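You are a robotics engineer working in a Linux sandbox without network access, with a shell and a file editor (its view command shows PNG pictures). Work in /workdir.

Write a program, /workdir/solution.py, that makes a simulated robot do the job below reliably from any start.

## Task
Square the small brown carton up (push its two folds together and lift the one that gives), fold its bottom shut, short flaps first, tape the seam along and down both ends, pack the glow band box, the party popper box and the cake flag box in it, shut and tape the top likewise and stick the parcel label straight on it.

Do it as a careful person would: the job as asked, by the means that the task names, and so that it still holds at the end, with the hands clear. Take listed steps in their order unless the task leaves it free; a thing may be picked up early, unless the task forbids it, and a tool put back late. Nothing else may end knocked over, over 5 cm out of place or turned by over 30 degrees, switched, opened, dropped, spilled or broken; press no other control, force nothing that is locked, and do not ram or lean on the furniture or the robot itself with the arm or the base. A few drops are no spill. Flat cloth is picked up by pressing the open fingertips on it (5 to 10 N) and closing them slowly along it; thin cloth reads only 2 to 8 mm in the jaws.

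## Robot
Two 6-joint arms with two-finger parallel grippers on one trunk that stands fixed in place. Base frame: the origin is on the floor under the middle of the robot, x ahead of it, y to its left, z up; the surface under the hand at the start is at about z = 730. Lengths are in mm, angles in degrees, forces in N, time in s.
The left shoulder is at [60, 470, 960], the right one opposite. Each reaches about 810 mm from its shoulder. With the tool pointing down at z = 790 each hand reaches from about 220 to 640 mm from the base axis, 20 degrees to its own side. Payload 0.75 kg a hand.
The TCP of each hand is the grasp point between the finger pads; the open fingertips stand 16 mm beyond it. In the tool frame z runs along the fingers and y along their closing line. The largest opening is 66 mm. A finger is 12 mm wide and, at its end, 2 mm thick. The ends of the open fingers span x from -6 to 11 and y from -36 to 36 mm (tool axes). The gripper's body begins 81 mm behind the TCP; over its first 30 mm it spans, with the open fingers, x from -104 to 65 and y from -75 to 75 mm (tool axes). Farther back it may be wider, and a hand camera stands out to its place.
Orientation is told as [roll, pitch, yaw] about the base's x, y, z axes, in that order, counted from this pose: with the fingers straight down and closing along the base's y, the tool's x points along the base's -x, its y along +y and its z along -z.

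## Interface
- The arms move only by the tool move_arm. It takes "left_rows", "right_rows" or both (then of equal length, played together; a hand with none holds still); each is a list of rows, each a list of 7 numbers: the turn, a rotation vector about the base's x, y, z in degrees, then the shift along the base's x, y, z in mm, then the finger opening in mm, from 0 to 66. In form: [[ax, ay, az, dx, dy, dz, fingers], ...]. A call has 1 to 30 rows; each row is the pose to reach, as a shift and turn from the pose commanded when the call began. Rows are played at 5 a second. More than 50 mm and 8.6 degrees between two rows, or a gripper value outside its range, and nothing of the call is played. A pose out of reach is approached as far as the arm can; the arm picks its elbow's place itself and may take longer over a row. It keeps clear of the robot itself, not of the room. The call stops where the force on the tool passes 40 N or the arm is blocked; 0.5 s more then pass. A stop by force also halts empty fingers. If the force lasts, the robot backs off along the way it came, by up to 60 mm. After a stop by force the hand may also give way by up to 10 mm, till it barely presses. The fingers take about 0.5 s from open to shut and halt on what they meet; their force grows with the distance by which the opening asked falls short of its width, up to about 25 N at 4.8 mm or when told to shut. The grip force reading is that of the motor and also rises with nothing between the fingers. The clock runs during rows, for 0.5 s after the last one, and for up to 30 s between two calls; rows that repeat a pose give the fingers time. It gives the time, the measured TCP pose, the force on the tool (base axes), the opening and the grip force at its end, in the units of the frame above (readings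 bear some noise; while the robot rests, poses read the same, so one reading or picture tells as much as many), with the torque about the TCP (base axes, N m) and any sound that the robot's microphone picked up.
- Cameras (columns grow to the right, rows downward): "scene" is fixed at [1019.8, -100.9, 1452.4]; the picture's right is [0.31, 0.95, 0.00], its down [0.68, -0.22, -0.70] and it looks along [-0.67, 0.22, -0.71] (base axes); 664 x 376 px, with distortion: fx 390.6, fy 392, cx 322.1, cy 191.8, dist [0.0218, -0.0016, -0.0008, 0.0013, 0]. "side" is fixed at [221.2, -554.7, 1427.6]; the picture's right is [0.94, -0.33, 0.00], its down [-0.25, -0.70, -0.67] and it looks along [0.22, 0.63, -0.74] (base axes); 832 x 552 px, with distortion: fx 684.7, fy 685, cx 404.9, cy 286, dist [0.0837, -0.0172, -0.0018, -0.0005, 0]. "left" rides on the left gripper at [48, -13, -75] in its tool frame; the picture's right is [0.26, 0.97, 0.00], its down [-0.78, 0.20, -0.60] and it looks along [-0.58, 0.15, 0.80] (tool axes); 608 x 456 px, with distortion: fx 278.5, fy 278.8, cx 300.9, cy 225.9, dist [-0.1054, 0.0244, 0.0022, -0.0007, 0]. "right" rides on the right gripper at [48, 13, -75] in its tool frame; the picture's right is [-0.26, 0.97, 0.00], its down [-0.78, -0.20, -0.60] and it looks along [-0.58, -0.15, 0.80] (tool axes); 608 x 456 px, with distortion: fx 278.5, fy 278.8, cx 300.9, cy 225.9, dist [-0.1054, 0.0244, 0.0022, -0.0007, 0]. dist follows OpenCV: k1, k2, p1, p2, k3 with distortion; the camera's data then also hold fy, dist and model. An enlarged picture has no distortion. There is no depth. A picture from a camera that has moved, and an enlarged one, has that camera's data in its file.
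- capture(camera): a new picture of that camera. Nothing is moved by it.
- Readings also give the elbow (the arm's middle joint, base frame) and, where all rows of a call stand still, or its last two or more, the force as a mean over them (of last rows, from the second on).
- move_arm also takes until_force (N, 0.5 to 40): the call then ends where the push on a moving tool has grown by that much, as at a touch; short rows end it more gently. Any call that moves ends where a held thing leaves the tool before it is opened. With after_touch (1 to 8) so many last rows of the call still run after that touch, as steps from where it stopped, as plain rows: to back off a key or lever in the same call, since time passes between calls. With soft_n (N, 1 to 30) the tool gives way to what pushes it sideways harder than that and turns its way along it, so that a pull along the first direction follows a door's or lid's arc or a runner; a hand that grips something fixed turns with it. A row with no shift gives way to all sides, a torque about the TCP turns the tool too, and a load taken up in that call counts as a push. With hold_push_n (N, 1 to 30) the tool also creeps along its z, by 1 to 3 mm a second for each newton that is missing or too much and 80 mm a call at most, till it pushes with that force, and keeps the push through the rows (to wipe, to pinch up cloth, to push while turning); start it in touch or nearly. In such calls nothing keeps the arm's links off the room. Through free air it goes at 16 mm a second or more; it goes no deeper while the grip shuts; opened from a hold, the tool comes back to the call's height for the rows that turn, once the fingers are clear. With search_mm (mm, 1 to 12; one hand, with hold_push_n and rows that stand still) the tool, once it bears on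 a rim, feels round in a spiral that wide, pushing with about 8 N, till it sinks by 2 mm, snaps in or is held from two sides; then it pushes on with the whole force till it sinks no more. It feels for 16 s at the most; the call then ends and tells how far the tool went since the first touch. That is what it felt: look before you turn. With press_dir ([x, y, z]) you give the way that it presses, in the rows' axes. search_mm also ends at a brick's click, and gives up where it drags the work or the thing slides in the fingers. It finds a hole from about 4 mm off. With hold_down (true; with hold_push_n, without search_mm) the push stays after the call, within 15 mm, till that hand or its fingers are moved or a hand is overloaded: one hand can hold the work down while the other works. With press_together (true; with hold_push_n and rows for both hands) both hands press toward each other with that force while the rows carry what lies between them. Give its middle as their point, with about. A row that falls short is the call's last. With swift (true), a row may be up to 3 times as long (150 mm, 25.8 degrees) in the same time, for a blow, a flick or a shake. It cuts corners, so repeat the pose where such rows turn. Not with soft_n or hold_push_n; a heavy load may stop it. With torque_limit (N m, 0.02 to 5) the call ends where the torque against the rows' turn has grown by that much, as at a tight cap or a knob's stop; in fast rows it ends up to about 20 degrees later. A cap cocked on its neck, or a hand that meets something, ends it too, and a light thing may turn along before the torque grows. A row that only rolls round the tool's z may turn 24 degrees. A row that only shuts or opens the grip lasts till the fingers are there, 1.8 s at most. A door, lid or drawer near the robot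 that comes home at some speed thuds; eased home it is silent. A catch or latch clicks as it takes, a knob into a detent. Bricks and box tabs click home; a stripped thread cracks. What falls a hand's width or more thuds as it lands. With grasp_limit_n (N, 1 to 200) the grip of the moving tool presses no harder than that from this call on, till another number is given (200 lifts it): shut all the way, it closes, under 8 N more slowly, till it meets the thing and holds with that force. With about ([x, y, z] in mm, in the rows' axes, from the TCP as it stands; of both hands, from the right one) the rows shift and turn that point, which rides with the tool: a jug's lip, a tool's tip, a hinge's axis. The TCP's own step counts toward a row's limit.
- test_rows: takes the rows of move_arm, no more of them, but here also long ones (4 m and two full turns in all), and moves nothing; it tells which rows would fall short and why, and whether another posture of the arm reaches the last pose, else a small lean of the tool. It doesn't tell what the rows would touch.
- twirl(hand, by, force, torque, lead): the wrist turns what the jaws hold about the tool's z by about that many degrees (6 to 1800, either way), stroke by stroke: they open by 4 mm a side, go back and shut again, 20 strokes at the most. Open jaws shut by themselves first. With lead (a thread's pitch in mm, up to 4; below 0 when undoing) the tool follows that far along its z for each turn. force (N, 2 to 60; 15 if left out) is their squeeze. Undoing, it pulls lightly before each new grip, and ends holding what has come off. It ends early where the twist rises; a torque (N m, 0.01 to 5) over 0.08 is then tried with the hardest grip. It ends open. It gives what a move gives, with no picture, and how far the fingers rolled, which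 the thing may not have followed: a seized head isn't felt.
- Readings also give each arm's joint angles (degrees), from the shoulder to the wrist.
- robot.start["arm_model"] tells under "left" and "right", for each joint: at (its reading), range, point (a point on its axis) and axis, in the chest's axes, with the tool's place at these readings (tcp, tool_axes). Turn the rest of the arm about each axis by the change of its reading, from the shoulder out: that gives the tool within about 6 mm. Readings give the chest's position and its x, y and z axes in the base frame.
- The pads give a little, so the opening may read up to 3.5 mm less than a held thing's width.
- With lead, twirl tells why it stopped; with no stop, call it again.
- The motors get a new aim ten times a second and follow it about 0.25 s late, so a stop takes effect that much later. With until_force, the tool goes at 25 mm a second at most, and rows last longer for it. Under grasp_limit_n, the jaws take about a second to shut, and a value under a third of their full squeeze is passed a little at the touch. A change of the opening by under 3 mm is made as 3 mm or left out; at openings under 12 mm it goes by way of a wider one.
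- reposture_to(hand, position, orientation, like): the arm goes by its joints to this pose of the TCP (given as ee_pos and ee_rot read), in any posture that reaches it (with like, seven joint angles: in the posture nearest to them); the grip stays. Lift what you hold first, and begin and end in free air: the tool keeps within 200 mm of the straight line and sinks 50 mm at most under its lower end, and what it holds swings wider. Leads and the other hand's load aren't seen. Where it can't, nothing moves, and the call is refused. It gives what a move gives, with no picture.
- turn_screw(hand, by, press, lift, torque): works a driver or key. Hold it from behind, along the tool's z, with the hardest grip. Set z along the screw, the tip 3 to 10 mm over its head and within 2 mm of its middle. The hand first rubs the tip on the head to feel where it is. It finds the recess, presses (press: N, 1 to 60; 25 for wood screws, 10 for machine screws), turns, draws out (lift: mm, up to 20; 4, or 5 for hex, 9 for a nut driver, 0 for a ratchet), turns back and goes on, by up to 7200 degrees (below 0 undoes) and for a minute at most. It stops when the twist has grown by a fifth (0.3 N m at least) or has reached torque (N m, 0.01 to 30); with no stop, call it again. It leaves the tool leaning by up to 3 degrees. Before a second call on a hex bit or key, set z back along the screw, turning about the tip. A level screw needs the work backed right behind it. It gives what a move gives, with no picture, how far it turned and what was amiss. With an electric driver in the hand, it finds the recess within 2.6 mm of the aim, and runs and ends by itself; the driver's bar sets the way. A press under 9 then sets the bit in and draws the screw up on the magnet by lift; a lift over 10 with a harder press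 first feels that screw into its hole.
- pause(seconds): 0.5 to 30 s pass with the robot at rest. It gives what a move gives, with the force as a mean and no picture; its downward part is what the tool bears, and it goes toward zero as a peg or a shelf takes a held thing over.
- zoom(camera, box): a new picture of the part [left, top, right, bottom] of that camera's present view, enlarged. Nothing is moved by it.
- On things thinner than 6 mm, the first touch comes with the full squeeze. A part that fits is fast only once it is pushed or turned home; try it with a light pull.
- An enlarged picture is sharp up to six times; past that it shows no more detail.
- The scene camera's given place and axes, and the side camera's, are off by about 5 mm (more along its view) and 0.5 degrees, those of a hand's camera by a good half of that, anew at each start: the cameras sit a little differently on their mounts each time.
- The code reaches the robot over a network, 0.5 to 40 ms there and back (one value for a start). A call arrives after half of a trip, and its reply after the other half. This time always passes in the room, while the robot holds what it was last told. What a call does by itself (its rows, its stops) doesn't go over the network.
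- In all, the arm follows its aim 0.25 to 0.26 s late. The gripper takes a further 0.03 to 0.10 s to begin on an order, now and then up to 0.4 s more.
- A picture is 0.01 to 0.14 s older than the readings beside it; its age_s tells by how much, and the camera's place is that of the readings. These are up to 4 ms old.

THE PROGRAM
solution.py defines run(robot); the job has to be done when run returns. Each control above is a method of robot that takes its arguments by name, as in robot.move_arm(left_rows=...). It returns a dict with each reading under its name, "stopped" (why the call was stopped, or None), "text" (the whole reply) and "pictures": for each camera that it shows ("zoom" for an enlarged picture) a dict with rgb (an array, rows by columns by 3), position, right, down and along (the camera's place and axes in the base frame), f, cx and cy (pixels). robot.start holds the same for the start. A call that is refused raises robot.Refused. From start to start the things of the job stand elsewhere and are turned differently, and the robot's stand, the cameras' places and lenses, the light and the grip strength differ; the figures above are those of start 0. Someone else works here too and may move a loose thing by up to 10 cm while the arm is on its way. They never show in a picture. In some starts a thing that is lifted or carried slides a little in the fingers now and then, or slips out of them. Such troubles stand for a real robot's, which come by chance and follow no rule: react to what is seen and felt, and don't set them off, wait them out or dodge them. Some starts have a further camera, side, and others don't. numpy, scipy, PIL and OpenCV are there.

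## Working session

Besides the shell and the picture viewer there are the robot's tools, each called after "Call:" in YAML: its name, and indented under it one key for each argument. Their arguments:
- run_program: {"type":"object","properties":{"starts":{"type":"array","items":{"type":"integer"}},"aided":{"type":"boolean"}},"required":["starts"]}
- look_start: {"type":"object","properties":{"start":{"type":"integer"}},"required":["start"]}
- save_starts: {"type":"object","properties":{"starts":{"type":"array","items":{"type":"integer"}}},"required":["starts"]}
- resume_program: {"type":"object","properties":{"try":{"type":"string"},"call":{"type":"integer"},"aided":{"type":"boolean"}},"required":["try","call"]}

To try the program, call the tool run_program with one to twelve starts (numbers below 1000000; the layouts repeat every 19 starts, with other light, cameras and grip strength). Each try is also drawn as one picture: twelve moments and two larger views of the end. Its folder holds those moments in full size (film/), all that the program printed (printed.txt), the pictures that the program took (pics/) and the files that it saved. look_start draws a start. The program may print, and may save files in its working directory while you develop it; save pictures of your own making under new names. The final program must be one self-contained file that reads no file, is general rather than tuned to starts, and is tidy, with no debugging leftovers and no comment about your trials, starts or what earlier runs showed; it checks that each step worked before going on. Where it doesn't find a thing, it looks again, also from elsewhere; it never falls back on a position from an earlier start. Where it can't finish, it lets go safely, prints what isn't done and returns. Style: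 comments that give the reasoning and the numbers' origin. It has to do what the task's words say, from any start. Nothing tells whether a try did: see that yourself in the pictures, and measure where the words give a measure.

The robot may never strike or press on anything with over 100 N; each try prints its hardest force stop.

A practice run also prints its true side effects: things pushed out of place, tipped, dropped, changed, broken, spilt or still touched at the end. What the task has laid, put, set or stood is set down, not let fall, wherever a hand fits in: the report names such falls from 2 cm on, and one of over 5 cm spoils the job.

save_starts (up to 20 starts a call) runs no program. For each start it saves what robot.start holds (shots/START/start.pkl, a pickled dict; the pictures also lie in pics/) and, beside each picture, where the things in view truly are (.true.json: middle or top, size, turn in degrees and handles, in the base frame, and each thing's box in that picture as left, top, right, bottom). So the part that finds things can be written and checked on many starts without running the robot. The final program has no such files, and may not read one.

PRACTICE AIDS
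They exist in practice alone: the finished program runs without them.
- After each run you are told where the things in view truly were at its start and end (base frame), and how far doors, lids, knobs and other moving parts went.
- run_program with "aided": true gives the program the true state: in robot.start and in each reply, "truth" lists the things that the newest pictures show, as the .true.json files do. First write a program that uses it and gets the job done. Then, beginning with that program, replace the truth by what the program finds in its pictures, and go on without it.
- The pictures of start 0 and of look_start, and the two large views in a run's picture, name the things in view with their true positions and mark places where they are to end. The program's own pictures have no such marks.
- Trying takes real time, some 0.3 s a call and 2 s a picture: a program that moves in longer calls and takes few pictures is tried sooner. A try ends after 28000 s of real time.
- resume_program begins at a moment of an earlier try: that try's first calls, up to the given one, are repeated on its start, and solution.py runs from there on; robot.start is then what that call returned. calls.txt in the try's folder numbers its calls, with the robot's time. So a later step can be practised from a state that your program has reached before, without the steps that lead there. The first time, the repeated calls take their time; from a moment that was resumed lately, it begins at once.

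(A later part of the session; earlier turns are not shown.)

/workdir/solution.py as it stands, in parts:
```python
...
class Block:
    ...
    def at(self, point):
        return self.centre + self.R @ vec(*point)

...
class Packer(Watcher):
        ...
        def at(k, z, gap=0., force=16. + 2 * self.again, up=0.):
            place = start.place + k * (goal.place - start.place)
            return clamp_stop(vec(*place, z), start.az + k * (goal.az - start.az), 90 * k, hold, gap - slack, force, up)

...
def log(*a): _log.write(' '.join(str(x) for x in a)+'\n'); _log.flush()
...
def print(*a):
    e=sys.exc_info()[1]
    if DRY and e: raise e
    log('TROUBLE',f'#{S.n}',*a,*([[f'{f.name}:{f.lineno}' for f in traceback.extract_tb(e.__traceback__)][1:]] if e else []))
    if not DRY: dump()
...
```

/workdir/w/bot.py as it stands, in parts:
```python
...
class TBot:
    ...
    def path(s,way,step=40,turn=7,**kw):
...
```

```bash
cd /workdir; sed -n '1,6p;/== 5/,$p' runs/105_start1010/log.txt | cut -c1-170; grep " strip:" runs/105_start1010/trace.txt | sed 's/ rip/ R/g; s/R R/RR/g; s/R R/RR/g' | cut -c1-170 | head -120
```

```text
== 0 looking round at call 0, 0s 95 MB
   height error 1.75
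   glow b:[-0,2] party :[-4,3] cake f:[-4,2] tape g:[0,3] label :[-4,4] order :[-2,3] tape g:[2,2] carton:[-2,3]
== 1 squaring the carton at call 45, 98s 280 MB
#49 carton v28 [406.9,-8.9] az 99.8 sh 2 [0,0,0,0] r0.54 | true [408,-11.8] az 100.0 sh 2 [0,0,0,0] 
#59 carton v32 [347.2,27.7] az 91.7 sh 2 [0,0,0,0] r0.58 | true [349.6,25.1] az 92.0 sh 2 [0,0,0,0] 
== 5 taping the bottom at call 151, 305s 297 MB
#154 tape gun v51 [394.2,-373.6,768] yaw 7.2 r0.79 | true None 
#171 held_gun v54 [49.6,-16.9,44.8] hang 52.0 pry 0.4 r0.64 | true [50.1,-16.6,43] hang 52.1 pry 0.2 3s
#201 tape gun v55 [404.9,-387.3,768] yaw -6.9 r0.78 | true None 
#207 carton v57 [355.6,-0.7] az 83.0 sh 88 [90,88,90,88] r0.54 | true [356.8,-2.3] az 83.0 sh 88 [90,90,90,90] 
   tape ......#########
== 6 turning it round at call 207, 492s 317 MB
#218 carton v61 [352.2,-0.1] az 134.3 sh 88 [90,90,90,90] r0.54 | true [353.3,-2.9] az 134.0 sh 88 [90,90,90,90] 
#229 carton v65 [350.5,-0.7] az 224.8 sh 89 [90,90,90,90] r0.49 | true [351.9,-3.6] az 225.0 sh 88 [90,90,90,90] 
#240 carton v69 [351.6,0.5] az 264.5 sh 88 [90,90,90,90] r0.51 | true [353,-2] az 264.0 sh 88 [90,90,90,90] 
== 7 taping the rest of the bottom at call 240, 557s 317 MB
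#247 tape gun v72 [405.1,-387.2,768] yaw -7.2 r0.80 | true None 
#264 held_gun v75 [52.2,-16.5,36.1] hang 47.0 pry -0.0 r0.70 | true [52.4,-16.7,34.9] hang 47.6 pry -0.1 3s
#291 held_gun v77 [60.6,-11.5,23.3] hang 30.3 pry -4.5 r0.38 | true [61.3,-9.8,17.2] hang 28.1 pry -5.1 3s
#304 tape gun v78 [399.6,-387.8,768] yaw -6.4 r0.77 | true None 
#310 carton v80 [352.6,0.8] az 85.2 sh 88 [90,90,90,90] r0.47 | true [353.9,-2.1] az 85.0 sh 88 [90,90,90,90] 
   tape ############...
TROUBLE #310 Trouble with taping the rest of the bottom: the tape has not stuck all the way ['tape_half:2063']
#314 carton v82 [352.3,0.9] az 85.4 sh 87 [90,90,90,90] r0.48 | true [353.9,-2.1] az 85.0 sh 88 [90,90,90,90] 
#321 tape gun v85 [399.9,-387.8,768] yaw -6.5 r0.79 | true None 
#338 held_gun v88 [53.1,-16.1,39.1] hang 45.5 pry -0.4 r0.62 | true [52.4,-15.5,33.8] hang 46.8 pry -1.5 3s
#367 held_gun v90 [59.5,-12.5,20.5] hang 29.0 pry -3.7 r0.46 | true [59.7,-11.3,14.7] hang 27.1 pry -4.2 3s
#380 tape gun v91 [399.1,-387.8,768] yaw -6.3 r0.78 | true None 
#386 carton v93 [352.4,2] az 85.6 sh 87 [90,90,90,90] r0.47 | true [354.9,0.1] az 85.0 sh 87 [90,90,90,90] 
   tape ############...
TROUBLE #386 Trouble with taping the rest of the bottom: the tape has not stuck all the way ['tape_half:2063']
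#390 carton v95 [352.1,1.8] az 85.7 sh 87 [90,90,90,90] r0.46 | true [354.9,0.1] az 85.0 sh 87 [90,90,90,90] 
#397 tape gun v98 [399.5,-387.3,768] yaw -6.4 r0.78 | true None 
#414 held_gun v101 [54.1,-16.1,39.3] hang 44.7 pry -0.4 r0.57 | true [53.9,-15.5,33.5] hang 46.2 pry -1.2 3s
#444 held_gun v103 [62.9,-8.3,12.9] hang 19.1 pry -7.5 r0.38 | true [62.9,-7.8,6.1] hang 18.5 pry -6.2 3s
#457 tape gun v104 [399.1,-389.9,768] yaw -7.4 r0.78 | true None 
#463 carton v106 [355.3,2.8] az 86.9 sh 87 [90,90,90,90] r0.47 | true [357.6,0.4] az 87.0 sh 87 [90,90,90,90] 
   tape ############...
TROUBLE #463 Trouble with taping the rest of the bottom: the tape has not stuck all the way ['tape_half:2063']
#467 carton v108 [355.6,3.3] az 87.0 sh 87 [90,90,90,90] r0.47 | true [357.6,0.4] az 87.0 sh 87 [90,90,90,90] 
#474 tape gun v111 [399.5,-389.8,768] yaw -7.5 r0.77 | true None 
#491 held_gun v114 [52.9,-16.1,38] hang 45.8 pry -0.4 r0.64 | true [53.1,-15.4,33.9] hang 46.3 pry -1.2 3s
#518 held_gun v116 [57.2,-12.1,22.3] hang 27.8 pry -4.1 r0.45 | true [60.5,-10.5,15.3] hang 27.1 pry -3.9 3s
#531 tape gun v117 [400.2,-386.4,768] yaw -4.8 r0.78 | true None 
#537 carton v119 [356.8,2.8] az 87.2 sh 88 [90,90,90,90] r0.48 | true [358.6,1.4] az 87.0 sh 87 [90,90,90,90] 
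   tape ############...
TROUBLE #537 Trouble with taping the rest of the bottom: the tape has not stuck all the way ['tape_half:2063']
FAILED #537 Trouble('gave up') []
#172 strip:2090 r p=[323,-175,1034] e=[0.2,-1.6,-1.5] F=[-8,-3,-4] w=21.8 
#175 strip:2093 r p=[320,-174,985] e=[-2.2,0,0.4] F=[-4,-2,7] w=23.5 R
#176 strip:2094 r p=[306,-290,986] e=[-1.4,2.3,1.2] F=[8,2,-2] w=23.5 RRRR
#177 strip:2096 r p=[302,-329,989] e=[-1.2,1.4,-0.9] F=[1,1,-1] w=21.8 
#178 strip:2101 r p=[291,-335,950] e=[-0.6,1.5,0.4] F=[2,-0,0] w=21.8 
#179 strip:2105 l p=[370,76,928] e=[-1.3,0.6,2.3] F=[-0,5,15] w=65.8 r p=[293,-322,950] e=[-0.3,1,0.5] F=[-7,-8,-0] w=22.3 R
#180 strip:2112 r p=[294,-321,906] e=[0.2,1.5,1.4] F=[-8,-6,2] w=22.6 
#181 strip:2114 l p=[370,76,928] e=[-1.3,0.5,2.4] F=[7,-8,23] w=65.8 r p=[292,-330,904] e=[-0.8,1.8,-0.7] F=[4,1,-3] w=22.6 
#182 strip:2101 r p=[278,-332,949] e=[-0.2,1.5,-0.5] F=[7,1,-12] w=22.6 
#183 strip:2105 l p=[369,76,928] e=[-2.2,0.5,2.6] F=[-4,8,14] w=65.8 r p=[280,-319,951] e=[0.5,1.5,1.9] F=[-4,-7,-6] w=22.6 R
#184 strip:2105 l p=[369,76,928] e=[-2.2,0.5,2.6] F=[-3,6,14] w=65.8 r p=[280,-318,952] e=[0.1,0.8,2.2] F=[-6,-7,-4] w=22.6 
#185 strip:2112 r p=[281,-316,905] e=[0.9,1.3,0.6] F=[-5,-5,1] w=22.9 R
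#186 strip:2114 l p=[369,76,928] e=[-2,0.6,2.7] F=[2,-4,21] w=65.8 r p=[278,-326,903] e=[-0.8,1,-1.2] F=[3,0,-4] w=22.9 
#187 strip:2118 r p=[291,-423,958] e=[0.5,1.6,-0.4] F=[1,1,-11] w=22.9 snap
#188 strip:2119 r p=[295,-385,1048] e=[-0.6,0.4,0.1] F=[0,2,-11] w=22.9 
#265 strip:2090 r p=[322,-172,1033] e=[-0.1,-1.8,-1.4] F=[-8,-5,-3] w=21.8 
#268 strip:2093 r p=[320,-170,986] e=[-1.9,-0.2,1.7] F=[1,-0,7] w=23.2 R
#269 strip:2094 r p=[310,-288,985] e=[-0.1,1,1.2] F=[9,2,-2] w=23.2 RRR
#270 strip:2096 r p=[306,-326,988] e=[-0.1,1.1,-1] F=[-0,1,-1] w=21.8 R
#271 strip:2101 r p=[295,-333,949] e=[-0.6,0.5,-0.4] F=[1,0,-0] w=21.8 
#272 strip:2105 l p=[357,80,928] e=[-1.9,0.8,2.3] F=[-5,10,15] w=65.8 r p=[299,-320,950] e=[1.5,0.3,0.6] F=[-8,-7,1] w=22.0 
#273 strip:2112 r p=[300,-318,904] e=[2.4,1.9,0.2] F=[-7,-4,1] w=22.0 
#274 strip:2114 l p=[358,80,928] e=[-1.5,0.7,2.4] F=[3,-4,22] w=65.8 r p=[297,-328,903] e=[0.8,0.9,-1.1] F=[4,2,-5] w=22.0 
#275 strip:2101 r p=[283,-330,949] e=[1.1,0.6,-0.2] F=[7,0,-12] w=22.0 
#276 strip:2105 l p=[358,80,928] e=[-1.5,0.7,2.4] F=[-4,8,13] w=65.8 r p=[286,-316,950] e=[3,1.8,1] F=[-3,-5,-5] w=22.0 
#277 strip:2105 l p=[358,80,928] e=[-1.6,0.8,2.5] F=[-4,7,13] w=65.8 r p=[286,-314,951] e=[2.4,1.1,1.8] F=[-5,-6,-2] w=22.3 
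#278 strip:2105 l p=[358,80,928] e=[-1.5,0.8,2.5] F=[-3,7,14] w=65.8 r p=[286,-312,951] e=[2.4,1,2] F=[-6,-7,0] w=22.6 
#279 strip:2105 l p=[358,80,928] e=[-1.4,0.9,2.4] F=[-2,8,13] w=65.8 r p=[286,-312,951] e=[2.3,-0.5,1.9] F=[-7,-10,1] w=22.6 
#280 strip:2112 r p=[286,-310,907] e=[2.1,1.6,2.4] F=[-8,-4,2] w=22.6 
#281 strip:2114 l p=[358,80,928] e=[-1,0.6,2.4] F=[4,-5,23] w=65.8 r p=[284,-321,904] e=[0.7,0.5,-0.2] F=[4,1,-7] w=22.6 
#282 strip:2101 r p=[312,-326,949] e=[1.3,1,-0.3] F=[-1,-0,-11] w=22.6 
#283 strip:2105 l p=[358,80,928] e=[-1,0.7,2.5] F=[-3,7,14] w=65.8 r p=[314,-313,952] e=[1.6,0.6,2.5] F=[-5,-8,-1] w=22.6 
#284 strip:2112 r p=[314,-309,906] e=[2.1,3.5,2] F=[-6,-4,2] w=22.6 
#285 strip:2114 l p=[358,80,928] e=[-0.8,0.8,2.4] F=[7,-7,24] w=65.8 r p=[311,-322,903] e=[0.1,0.9,-1] F=[4,1,-7] w=22.6 
#286 strip:2118 r p=[297,-417,958] e=[0.7,-0.1,0.3] F=[-1,1,-11] w=22.6 snap
#287 strip:2119 r p=[300,-376,1047] e=[0.4,0.8,-0.6] F=[0,-0,-12] w=22.6 
#339 strip:2090 r p=[327,-174,1034] e=[-0.3,-1.1,-0.9] F=[-9,-4,-3] w=21.8 
#342 strip:2093 r p=[325,-175,985] e=[-3,-1.8,0.4] F=[2,-1,9] w=23.2 R
#343 strip:2094 r p=[317,-292,985] e=[-1.4,0.4,0.5] F=[8,2,-2] w=23.2 RRRR
#344 strip:2096 r p=[314,-331,989] e=[-0.9,-0.3,-1.1] F=[2,1,-1] w=21.8 
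#345 strip:2101 r p=[300,-338,949] e=[-1,-1.2,-0.1] F=[2,-1,-1] w=21.8 
#346 strip:2105 l p=[356,80,928] e=[-2.3,0.5,2.5] F=[-5,8,15] w=65.8 r p=[303,-320,951] e=[1,3.5,1.7] F=[-7,-2,-0] w=21.8 
#347 strip:2105 l p=[356,80,928] e=[-2.2,0.6,2.4] F=[-3,8,15] w=65.8 r p=[303,-319,951] e=[0.8,0.5,1.3] F=[-8,-8,-2] w=21.8 
#348 strip:2105 l p=[357,80,928] e=[-2,0.6,2.4] F=[-2,7,14] w=65.8 r p=[303,-318,950] e=[1,0,0.6] F=[-7,-6,-1] w=21.8 
#349 strip:2112 r p=[303,-316,906] e=[0.5,1.2,1.2] F=[-7,-4,1] w=22.0 
#350 strip:2114 l p=[357,80,928] e=[-1.8,0.7,2.5] F=[5,-6,22] w=65.8 r p=[301,-327,904] e=[-0.8,0.2,-0.7] F=[4,1,-5] w=22.0 
#351 strip:2101 r p=[288,-329,949] e=[0.1,-0.3,-0.1] F=[7,1,-10] w=22.0 
#352 strip:2105 l p=[357,80,928] e=[-1.8,0.6,2.5] F=[-2,6,14] w=65.8 r p=[290,-314,951] e=[1.1,1.5,1.4] F=[-7,-5,-4] w=22.0 
#353 strip:2105 l p=[357,80,928] e=[-1.7,0.6,2.5] F=[-2,6,15] w=65.8 r p=[290,-313,951] e=[1,1,1.6] F=[-4,-6,-2] w=22.3 
#354 strip:2105 l p=[357,80,928] e=[-1.7,0.6,2.5] F=[-2,6,15] w=65.8 r p=[290,-310,951] e=[1.4,1.4,1.2] F=[-7,-6,-0] w=22.3 
#355 strip:2105 l p=[357,80,928] e=[-1.5,0.8,2.3] F=[-1,7,15] w=65.8 r p=[290,-310,950] e=[1.2,-0.3,1.1] F=[-7,-10,1] w=22.3 
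#356 strip:2112 r p=[289,-308,906] e=[0.4,1.2,1.4] F=[-7,-4,2] w=22.3 
#357 strip:2114 l p=[357,81,928] e=[-1.2,1,2.3] F=[3,-5,22] w=65.8 r p=[287,-320,904] e=[-0.8,-0.6,-0.4] F=[3,1,-6] w=22.3 
#358 strip:2101 r p=[316,-325,949] e=[-0,-0.1,-0.4] F=[-0,0,-10] w=22.3 
#359 strip:2105 l p=[357,81,928] e=[-1.4,1,2.3] F=[-2,6,16] w=65.8 r p=[318,-311,951] e=[0.9,0,1.8] F=[-4,-7,-1] w=22.3 
#360 strip:2112 r p=[318,-309,906] e=[0.8,2,1.9] F=[-6,-4,1] w=22.3 
#361 strip:2114 l p=[358,81,928] e=[-1,1.3,2.3] F=[2,-2,23] w=65.8 r p=[315,-320,904] e=[-0.8,0.4,-0.6] F=[5,0,-7] w=22.3 
#362 strip:2118 r p=[303,-415,957] e=[-0.7,0.2,-0.6] F=[0,1,-11] w=22.3 snap
#363 strip:2119 r p=[305,-376,1047] e=[-1.9,-0.9,-1.2] F=[0,1,-10] w=22.3 
#415 strip:2090 r p=[328,-175,1032] e=[-0.5,-1,-3] F=[-8,-4,-4] w=21.8 
#417 strip:2093 r p=[328,-173,986] e=[-0.4,0.2,1.2] F=[2,-1,8] w=22.9 R
#418 strip:2094 r p=[321,-291,986] e=[0.7,1.4,1] F=[9,2,-3] w=23.2 RRRR
#419 strip:2096 r p=[318,-330,990] e=[1.2,0.6,-0.1] F=[-0,1,-1] w=21.8 
#420 strip:2101 r p=[303,-337,949] e=[0.5,-0.5,-0.4] F=[2,1,-0] w=21.8 
#421 strip:2105 l p=[355,81,928] e=[-2.8,0.6,2.5] F=[-3,7,15] w=65.8 r p=[306,-320,950] e=[2.4,4.4,1] F=[-7,-1,-1] w=21.8 
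#422 strip:2105 l p=[355,81,928] e=[-2.6,0.7,2.4] F=[-3,7,15] w=65.8 r p=[306,-318,950] e=[2.4,2,0.7] F=[-7,-6,-1] w=21.8 
#423 strip:2105 l p=[355,81,928] e=[-2.6,0.7,2.4] F=[-2,7,15] w=65.8 r p=[306,-315,950] e=[2.2,2.1,0.6] F=[-5,-6,-1] w=22.0 
#424 strip:2105 l p=[355,81,928] e=[-2.5,0.7,2.4] F=[-1,6,15] w=65.8 r p=[307,-313,950] e=[2.8,1.8,0.6] F=[-8,-5,2] w=22.3 
#425 strip:2112 r p=[307,-310,905] e=[2.3,1.8,0.9] F=[-7,-4,2] w=22.3 
#426 strip:2114 l p=[356,81,928] e=[-2.2,0.8,2.5] F=[2,-5,20] w=65.8 r p=[305,-322,904] e=[1,0.2,-0.8] F=[4,1,-6] w=22.3 
#427 strip:2101 r p=[292,-324,949] e=[2.2,0.2,-0.2] F=[7,0,-11] w=22.3 
#428 strip:2105 l p=[356,81,928] e=[-2.4,0.7,2.4] F=[-1,6,15] w=65.8 r p=[293,-308,951] e=[2.8,2.4,1.8] F=[-6,-4,-1] w=22.3 
#429 strip:2105 l p=[356,81,928] e=[-2.1,0.9,2.4] F=[-1,6,15] w=65.8 r p=[293,-307,951] e=[2.3,0.1,1.7] F=[-8,-10,2] w=22.3 
#430 strip:2112 r p=[294,-304,906] e=[3,2.6,1.3] F=[-6,-3,1] w=22.3 
#431 strip:2114 l p=[356,82,928] e=[-2,1.2,2.6] F=[-0,-2,19] w=65.8 r p=[292,-316,904] e=[1.8,0.7,-0.5] F=[4,1,-7] w=22.3 
#432 strip:2101 r p=[320,-321,949] e=[2.1,0.7,-0.1] F=[-1,0,-11] w=22.3 
#433 strip:2105 l p=[356,82,928] e=[-1.7,1.1,2.5] F=[-3,6,15] w=65.8 r p=[321,-307,951] e=[2.5,1.7,1.5] F=[-6,-5,-0] w=22.3 
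#434 strip:2105 l p=[357,82,928] e=[-0.9,1.6,2.2] F=[-3,7,15] w=65.8 r p=[321,-305,950] e=[2.1,1.2,1] F=[-10,-7,1] w=22.3 
#435 strip:2105 l p=[358,82,928] e=[-0.5,1.7,2.2] F=[-1,7,16] w=65.8 r p=[321,-303,951] e=[1.9,1.4,1.2] F=[-10,-8,1] w=22.3 
#436 strip:2105 l p=[358,82,928] e=[0.1,1.7,2.6] F=[-1,6,15] w=66.1 r p=[321,-301,950] e=[1.8,0.9,0.6] F=[-10,-8,0] w=22.6 
#437 strip:2112 r p=[322,-298,906] e=[2.9,2.7,1.6] F=[-7,-4,2] w=22.6 
#438 strip:2114 l p=[358,82,928] e=[0.1,1.8,2.4] F=[3,-1,21] w=66.1 r p=[320,-309,904] e=[1.3,1.4,-0.7] F=[5,2,-9] w=22.6 snap
#439 strip:2118 r p=[307,-404,958] e=[1.6,0.9,-0.4] F=[0,2,-11] w=22.6 
#440 strip:2119 r p=[310,-365,1047] e=[1.1,-0.5,-0.9] F=[-1,1,-10] w=22.6 
#492 strip:2090 r p=[334,-172,1032] e=[-0.8,-1.8,-2.3] F=[-8,-4,-4] w=21.8 
#495 strip:2093 r p=[334,-172,986] e=[-1.6,-1.1,1.4] F=[1,-1,7] w=23.2 R
#496 strip:2094 r p=[328,-288,986] e=[-0.5,1,1.2] F=[9,3,-2] w=23.2 RRRR
#497 strip:2096 r p=[327,-328,990] e=[-0.2,0.3,0.2] F=[0,1,-2] w=21.8 
#498 strip:2101 r p=[314,-334,950] e=[0.9,0.1,0.7] F=[2,-1,-0] w=21.8 
#499 strip:2105 l p=[357,82,928] e=[-2.4,0,2.4] F=[-3,6,15] w=65.8 r p=[314,-319,951] e=[0.5,2.3,1.4] F=[-6,-5,-1] w=21.8 
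#500 strip:2105 l p=[357,82,928] e=[-2.3,0.1,2.4] F=[-3,6,15] w=65.8 r p=[315,-318,951] e=[1.2,0.5,1.3] F=[-8,-7,0] w=21.8 
#501 strip:2112 r p=[316,-315,906] e=[1.8,1.8,1.8] F=[-7,-4,0] w=22.0 
#502 strip:2114 l p=[358,82,928] e=[-2,0.2,2.4] F=[4,-6,21] w=65.8 r p=[314,-327,904] e=[0.6,0,-0.6] F=[2,1,-4] w=22.0 
#503 strip:2101 r p=[300,-329,949] e=[0.7,0.3,0.1] F=[7,-0,-11] w=22.0 
#504 strip:2105 l p=[358,82,928] e=[-2,0.1,2.4] F=[-2,6,15] w=65.8 r p=[302,-314,952] e=[1.8,2,2.8] F=[-2,-5,-6] w=22.0 
#505 strip:2105 l p=[358,82,928] e=[-2,0.1,2.4] F=[-2,6,15] w=65.8 r p=[302,-313,951] e=[1.8,0.7,1.8] F=[-3,-5,-5] w=22.0 
#506 strip:2112 r p=[302,-311,907] e=[1.5,1.5,2.6] F=[-6,-5,3] w=22.3 
#507 strip:2114 l p=[358,82,928] e=[-1.9,0.3,2.4] F=[4,-7,22] w=65.8 r p=[299,-322,905] e=[-0.1,0.4,0.6] F=[1,0,-3] w=22.3 
#508 strip:2101 r p=[329,-326,949] e=[1.3,0.9,0.1] F=[-0,0,-11] w=22.3 
#509 strip:2105 l p=[357,82,928] e=[-2.2,0.3,2.4] F=[-3,6,15] w=65.8 r p=[330,-313,952] e=[2.3,0.8,2.2] F=[-2,-7,-6] w=22.3 
#510 strip:2105 l p=[358,83,928] e=[-1.7,0.8,2.4] F=[-1,6,16] w=65.8 r p=[330,-312,952] e=[1.7,0,2.3] F=[-5,-7,-4] w=22.3 
#511 strip:2112 r p=[330,-309,907] e=[2.1,2.2,2.2] F=[-7,-4,2] w=22.3 
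#512 strip:2114 l p=[358,83,928] e=[-1.4,1.1,2.5] F=[1,-3,22] w=65.8 r p=[328,-322,903] e=[0.7,-0.3,-1.1] F=[4,1,-6] w=22.3 snap
#513 strip:2118 r p=[312,-416,958] e=[0.4,-0.5,-0.1] F=[1,0,-10] w=22.3 
#514 strip:2119 r p=[314,-376,1048] e=[0.3,-0.9,0.6] F=[0,-0,-11] w=22.3 
```

```bash
cd /workdir && cp w/bak/solution_103.py solution.py && cat > w/t50.py <<'EOF'
import glob,re,os,sys,numpy as np
rows=[]
for d in sorted(sum((glob.glob('runs/'+p) for p in sys.argv[1:]),[])):
    if not os.path.exists(d+'/trace.txt'): continue
    src=open(d+'/solution.py').read().split('\n'); L=open(d+'/log.txt').read()
    held={int(m[1]):m[2] for m in re.finditer(r'#(\d+) held_gun v\d+ .*?\| true (.*?)( \ds)?\s*\n',L)}
    cart={int(m[1]):m[2] for m in re.finditer(r'#(\d+) carton v\d+ (.*?) \[[^\]]*\] r.*?\| true (.*?) \[[^\]]*\] *\n',L)}
    cur=None
    for l in open(d+'/trace.txt'):
        m=re.match(r'#(\d+) strip:(\d+) (.*)',l)
        if not m: continue
        n,code=int(m[1]),src[int(m[2])-1]; rips=l.count('rip')
        if 'at(15, 40' in code:
            cur=dict(run=d[5:],n=n,held=held.get(max([k for k in held if k<n],default=0)),cart=cart.get(max([k for k in cart if k<n],default=0)),s=''); rows.append(cur)
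        elif cur is None: continue
        elif 'wall - 13' in code: cur['s']+=' |'
        elif 'at(wall, -11' in code: cur['s']+='p'+'R'*rips
        elif 'at(wall, -56' in code: cur['s']+='d'+'R'*rips
        if 'snap' in l and 'wall - 110' not in code: cur['s']+='S'
for r in rows:
    if os.environ.get('ALL') or r['s'].count('|')>1 or 'S' in r['s']: print(r['run'],r['n'],r['held'],'|',r['cart'],r['s'])
print(len(rows),'strips; asides',np.bincount([r['s'].count('|') for r in rows]))
import collections; print(collections.Counter(r['s'] for r in rows).most_common(8))
H=np.array([[*map(float,re.findall(r'-?[\d.]+',r['held'])),r['s'].count('|')] for r in rows if r['held'] and r['held']!='None'])
print(np.round(np.percentile(H,(0,5,25,50,75,95,100),axis=0),1))
EOF
python3 w/t50.py '08[5-9]_*' '09[0-8]_*' '105_*'; grep -n -i "catch\|tape" w/design.py | head -20
```

```text
085_start19 430 [51.8,-17.5,44] hang 49.3 pry -0.5 | [370.2,1.5] az 85.1 sh 90 dRRRS
085_start19 505 [51.7,-17.5,41.4] hang 48.3 pry -0.7 | [352.4,2.5] az 263.3 sh 90 dRRRS
085_start21 426 [51.9,-20.2,49.2] hang 52.1 pry -0.3 | [372,-8.6] az 83.0 sh 90 dRRRS
085_start21 501 [52.3,-20.9,44.2] hang 49.2 pry 0.2 | [351.6,2] az 263.6 sh 90 dRRRRS
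085_start25 422 [51.9,-17.1,34.2] hang 49.7 pry 0.2 | [359.9,3] az 81.1 sh 90 dRRRS
085_start35 431 [48.1,-19.8,48] hang 51.9 pry -0.8 | [376.1,-7.1] az 81.5 sh 90 dRRRRS
085_start35 508 [49.7,-20.1,44.6] hang 49.8 pry -0.1 | [352,0.6] az 263.2 sh 90 dRRRS
089_start22 472 [39.4,-16.4,52.5] hang 56.1 pry 0.1 | [382.5,-5.4] az 82.5 sh 90  |pRpRdR |pRpRdR |pRdRRRRS
089_start23 194 [51.3,-17.3,41.1] hang 48.0 pry -0.3 | [350.7,1.7] az 85.2 sh 88  |pRRpRpRdR |pRpRdR |pRdR
089_start24 480 [53.8,-18.5,41.1] hang 51.2 pry -0.9 | [366.6,3.6] az 81.8 sh 90  |pRRdRRRRS
089_start24 569 [52.2,-18.1,41.9] hang 52.7 pry -0.6 | [352.3,1.3] az 263.4 sh 90  |pRRpRdRRRRS
089_start26 177 [49.5,-17.7,36] hang 48.1 pry 0.0 | [355.6,-3.4] az 84.2 sh 88  |pRRdR |pRpRRpRdR |pRpRdR
089_start26 497 [47.2,-17.9,39] hang 50.1 pry -0.0 | [368.3,1.8] az 82.6 sh 90  |pRRdRRRS
089_start30 176 [55.2,-15.3,35.9] hang 45.8 pry -2.7 | [359,-3.6] az 82.9 sh 88  |pRpRdR |pRpRpRpRdR |pRdRS
089_start30 549 [54,-17,44.2] hang 50.3 pry -0.6 | [375.6,-2.7] az 84.1 sh 90  |pRRpRdRRRRS
089_start30 636 [55.4,-16.3,40.8] hang 48.8 pry -0.2 | [351.4,1.2] az 264.0 sh 90  |pRRdRRRS
089_start31 461 [45.8,-17.6,49.9] hang 54.6 pry -0.6 | [360.3,1.3] az 82.2 sh 90  |pRRdRRRS
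089_start31 550 [46.3,-18.3,48.5] hang 54.4 pry 0.1 | [349.5,0.5] az 264.2 sh 90  |pRRdRRRRS
089_start32 269 [50.4,-18.6,40.4] hang 49.1 pry -0.4 | [351.6,0.4] az 264.3 sh 88 S |pRRdRR
089_start32 283 [54.9,-13.8,37.1] hang 45.5 pry -3.5 | [351.6,0.4] az 264.3 sh 88 S |pRpRpRpRdR
089_start32 349 [54.1,-17.8,40.1] hang 47.9 pry -1.0 | [350.7,1.6] az 84.5 sh 88  |pRpRpRpRdR |pRpRdR |pRdRS
089_start32 686 [52.3,-17.6,45.5] hang 51.4 pry -0.6 | [352.5,1.2] az 263.6 sh 90  |pRRdRRRRS
089_start33 475 [48.9,-19,36.4] hang 49.2 pry 0.5 | [358.5,5.4] az 82.7 sh 90  |pRRpRdRRRS
089_start33 565 [46.7,-19.8,40.3] hang 52.1 pry 0.6 | [348.7,0.9] az 262.9 sh 90  |pRRdRRRS
091_start20 257 [57.9,-17.5,39.3] hang 48.4 pry 0.2 | [350.1,-0.2] az 264.4 sh 88  |pRdR |pRRpRdRRR
091_start20 518 [58.2,-16.5,49.6] hang 52.4 pry -1.4 | [367.9,-1] az 83.7 sh 90  |pRRpRdRRRS
091_start20 607 [49.4,-17.4,61.1] hang 59.5 pry -0.3 | [350.4,1.5] az 263.6 sh 90  |pRRdRRRRS
091_start25 265 [52.8,-16.2,32.3] hang 48.1 pry 0.2 | [351.7,-0.2] az 264.8 sh 87  |pRpRpRdR |pRpRdR |pRpRdR
091_start25 549 [53,-16.5,33.5] hang 48.7 pry 0.2 | [363,-0.5] az 82.5 sh 90  |pRRdRRRS
091_start25 637 [51.7,-16.2,32.9] hang 48.8 pry 0.2 | [352.2,0.8] az 263.1 sh 90  |pRRdRRRS
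091_start26 479 [48.7,-17.2,35.2] hang 48.4 pry 0.3 | [364.2,2.1] az 82.1 sh 90  |pRRpRdRRRS
091_start26 569 [47.3,-16.6,39] hang 49.9 pry -0.5 | [352.3,1.4] az 262.8 sh 90  |pRRpRdRRRRS
091_start27 507 [51.9,-18,42.9] hang 48.9 pry -0.2 | [365.3,-0.4] az 82.8 sh 90  |pRRdRRRS
091_start27 595 [52.4,-17.7,43.2] hang 49.3 pry 0.0 | [352,1.7] az 263.9 sh 90  |pRRdRRRS
091_start29 503 [50.9,-16.6,45.2] hang 49.3 pry -0.1 | [373.5,-2.3] az 84.4 sh 90  |pRRpRdRRRRS
091_start29 593 [53.2,-17.2,44.3] hang 48.5 pry -0.0 | [351.3,1.8] az 263.3 sh 90  |pRRdRRRRS
097_start34 259 [53.7,-17.9,38.5] hang 47.2 pry 0.1 | [349.5,-0] az 264.4 sh 88  |pRdRR |pRRdRR
097_start34 490 [52.6,-18.1,43.4] hang 49.8 pry 0.1 | [369.6,0.4] az 82.7 sh 90  |pRRdRRRRS
097_start34 577 [51.4,-17.9,41.5] hang 48.6 pry -0.0 | [349.1,1.4] az 262.6 sh 90  |pRRpRdRRRRS
097_start37 488 [50.8,-18.4,41.3] hang 51.0 pry -0.4 | [360.1,4.5] az 82.2 sh 90  |pRRdRRS
097_start37 576 [52.4,-18.4,37.7] hang 49.3 pry -0.2 | [351.3,2.3] az 263.5 sh 90  |pRRdRRRS
097_start38 492 [53.8,-18.1,43.3] hang 48.2 pry -0.2 | [373.7,-2] az 82.4 sh 90  |pRRpRdRRRRS
097_start38 582 [50.8,-17.8,50.2] hang 53.1 pry -0.1 | [352.6,3] az 263.0 sh 90  |pRRdRRRRS
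097_start39 480 [57,-17.5,42.7] hang 49.9 pry -0.4 | [374.7,0.2] az 83.0 sh 90  |pRRdRRRRS
097_start39 568 [56.8,-17.7,39.9] hang 48.9 pry 0.3 | [351.9,2.3] az 263.5 sh 90  |pRRdRRRRS
097_start40 489 [56.4,-17.6,44.8] hang 48.6 pry -1.2 | [369.5,-3.9] az 83.2 sh 90  |pRRdR |pRpRdRR |pRpRdR
097_start41 481 [52.4,-17,37.5] hang 47.8 pry -0.2 | [369.9,-1.4] az 82.3 sh 90  |pRRdRRRRS
097_start41 570 [47.8,-16.7,41.8] hang 50.6 pry -0.3 | [350.6,0.9] az 263.1 sh 90  |pRRdRRRRS
097_start47 500 [51.6,-19.4,37.5] hang 49.5 pry 0.6 | [364.3,1.9] az 83.0 sh 90  |pRRpRdRRRS
097_start47 602 [50.6,-18.6,41.3] hang 51.8 pry -0.1 | [350.8,2.6] az 262.5 sh 90  |pRRpRdRRRS
105_start1010 172 [50.1,-16.6,43] hang 52.1 pry 0.2 | [355.9,0.1] az 82.8 sh 88  |pRRdR |pRRpRdRR
105_start1010 265 [52.4,-16.7,34.9] hang 47.6 pry -0.1 | [351.6,0.5] az 264.5 sh 88  |pRdR |pRpRpRpRdR |pRdR
105_start1010 339 [52.4,-15.5,33.8] hang 46.8 pry -1.5 | [352.3,0.9] az 85.4 sh 87  |pRpRpRdR |pRpRpRpRdR |pRdR
105_start1010 415 [53.9,-15.5,33.5] hang 46.2 pry -1.2 | [352.1,1.8] az 85.7 sh 87  |pRpRpRpRdR |pRpRdR |pRpRpRpRdRS
105_start1010 492 [53.1,-15.4,33.9] hang 46.3 pry -1.2 | [355.6,3.3] az 87.0 sh 87  |pRpRdR |pRpRdR |pRpRdRS
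123 strips; asides [28 81  3 11]
[(' |pRRdRRR', 21), (' |pRRdRR', 13), (' |pRRdRRRRS', 11), (' |pRRdRRRS', 9), ('dRR', 8), ('dRRR', 6), (' |pRRpRdRRRRS', 6), (' |pRRpRdRRR', 6)]
[[ 39.4 -20.9  28.4  44.6  -3.5   0. ]
 [ 46.7 -19.9  32.3  46.3  -1.2   0. ]
 [ 49.4 -18.3  37.5  48.6  -0.5   1. ]
 [ 51.7 -17.7  41.5  49.5  -0.2   1. ]
 [ 53.3 -17.   44.4  51.3   0.1   1. ]
 [ 56.8 -15.8  50.2  54.3   0.5   3. ]
 [ 58.5 -13.8  61.1  59.6   0.8   3. ]]
```

```bash
cd /workdir && ls w && wc -l w/core.py w/room.py w/eye.py w/find.py w/job.py solution.py && cmp solution.py w/bak/solution_103.py && cat w/mk2.sh w/mk3.sh && grep -n "^def \|^class \|    def " w/job.py
```

```text
an1.py
an2.py
an3.py
an4.py
an5.py
an6.py
an7.py
bak
base.py
bot.py
cm.py
cm1.py
cm2.py
col.py
core.py
design.py
dev.py
dev2.py
dry.py
dry.sh
dry2.py
e1.py
e10.py
e11.py
e12.py
e13.py
e14.py
e15.py
e16.py
e17.py
e18.py
e19.py
e2.py
e20.py
e21.py
e22.py
e23.py
e24.py
e25.py
e26.py
e27.py
e28.py
e29.py
e3.py
e30.py
e31.py
e32.py
e33.py
e34.py
e35.py
e36.py
e37.py
e38.py
e39.py
e4.py
e40.py
e41.py
e42.py
e43.py
e44.py
e45.py
e46.py
e5.py
e6.py
e7.py
e8.py
e9.py
ed.py
eye.py
find.py
fl.py
gl.py
gunlib.py
hook1.py
job.py
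last.sh
lay.py
m1.png
m2.png
mk.sh
mk2.sh
mk3.sh
mont.py
ortho.py
pk.py
rep.sh
rg.py
rl.py
room.py
same.py
sfm.py
sh.py
t1.py
t10.py
t11.py
t12.py
t13.py
t14.py
t15.py
t16.py
t17.py
t18.py
t19.py
t2.py
t20.py
t21.py
t22.py
t23.py
t24.py
t25.py
t3.py
t30.py
t31.py
t32.py
t33.py
t4.py
t40.py
t41.py
t42.py
t43.py
t44.py
t45.py
t46.py
t47.py
t48.py
t49.py
t5.py
t50.py
t6.py
t7.py
t8.py
t9.py
tp.py
vz.py
x1.py
   392 w/core.py
   289 w/room.py
   190 w/eye.py
   428 w/find.py
  1128 w/job.py
  2427 solution.py
  4854 total
#!/bin/sh
# w/mk2.sh 'python line' : dev build
cd /workdir; cat w/core.py w/room.py w/eye.py $(ls w/find.py 2>/dev/null) w/job.py w/dev2.py > solution.py; echo "$1" >> solution.py; python3 -c "import ast;ast.parse(open('solution.py').read())"
#!/bin/sh
# plain single file
cd /workdir; cat w/core.py w/room.py w/eye.py w/find.py w/job.py > solution.py; python3 -c "import solution"
13:class Watcher(Traveller):
17:    def __init__(self, robot):
21:    def picture(self, h):
25:    def without_other_arm(self, view):
32:    def calibrate(self):
65:    def note(self, name, thing):
72:    def station(self, h, target, distance, bearing, slope):
89:    def watch(self, stations):
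95:    def survey(self):
101:    def idle(self):
104:    def see_carton(self, hands=None, steep=False, **expected):
123:    def see(self, name, h, bearing):
142:    def still_there(self, name, *hands):
145:    def arrive(self, stop, flipped=(), name='carton'):
165:def drag_stop(carton, height):
172:class Squaring:
184:    def __init__(self, carton, slide):
187:    def fold(self, shear):
193:    def notch(self, shear):
197:    def left(self, shear, gap=-2., up=1., force=0., down=0.):
204:    def right(self, shear, gap=-2., up=1., force=0., slant=None):
211:    def top(self, shear, force=0., up=0.):
216:    def both(self, shear, gap=-2., up=1., force=0.):
219:    def result(self):
223:def clamp_stop(c, az, rolled, hold, gap, force=0., up=0.):
234:def flap_hand(h, az, tilt, folded, far=False):
242:def hold_stop(carton, up=0., force=0., tilt=20.):
249:def gun_grasp(gun, raised=0.):
256:def reachable_gun(gun):
268:def gun_stop(held, roller, az, slope, force=(0, 0, 0)):
278:def label_stop(edge, az, grasp, along=0., up=0., opening=34, pitch=25., back=0.):
285:def dab_stop(place, up, force=0.):
290:class Packer(Watcher):
304:    def __init__(self, robot):
309:    def steps(self):
324:    def attempt(self, name, step):
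338:    def let_go(self, keep=False):
354:    def squaring_room(self, plan):
365:    def best_squaring(self, cartons):
367:        def merit(plan):
373:    def drag(self, goal):
390:    def square(self):
411:    def pinch_folds(self, plan, height):
437:    def push_open(self, plan, height):
474:    def roll(self, goal, hold, height):
479:        def at(k, z, gap=0., force=16. + 2 * self.again, up=0.):
497:    def see_turned(self, goal):
503:    def stand_up(self):
510:    def turn_over(self):
517:    def set_upright(self):
521:        def at(k, opening, lift=0., back=0., up=0.):
539:    def shove(self, place, by):
542:        def at(c, line, out, force=0., up=0.):
570:    def turn_round(self):
576:    def fold_short(self):
582:        def at(angle, reach, tilt, out=0., up=0.):
601:    def shut(self):
607:        def edge(h, inward, up=0., out=0., force=0., folded=0., flap_force=0., over=None):
618:        def both(*where, **how):
621:        def withdraw(h):
627:        def near(angle, force=0., up=0.):
634:        def far(angle, force=0., out=0., up=0.):
677:    def wind(self, tool_down_to):
683:    def take_gun(self):
720:    def put_gun(self):
741:    def tape_half(self):
766:    def gun_at(self, along, up, slope, force=0 * Z, az=None, aside=0.):
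772:    def aim_gun(self):
784:    def strip(self):
825:    def spread(self):
829:        def at(out, z):
841:    def off_the_stand(self, h, p, R):
855:    def sink(self, h, p):
865:    def drawing_out(self, name, h, by):
869:        def way(inset, end, tilt, roll):
882:    def draw_out(self, name, h, stops):
892:    def pick_box(self, name, h, pitch, ahead, roll):
901:        def facing(box):
906:        def grasp(box):
910:        def room(by):
921:        def put_back():
962:    def pack(self, name):
979:        def at(shift, up, opening=0):
995:    def label_places(self, carton):
1003:    def laying_room(self, carton, edge, az, grasp, flipped):
1014:    def laying(self, carton, grasp, flipped):
1020:    def label_plan(self, label):
1041:    def take_label(self):
1051:        def at(*how):
1054:        def put_back():
1075:    def see_label(self):
1079:    def stick_label(self):
1090:        def at(along, up, opening=0, back=0.):
1093:        def over(reach, up, force=0.):
1096:        def dab(reach):
1118:def run(robot):
```

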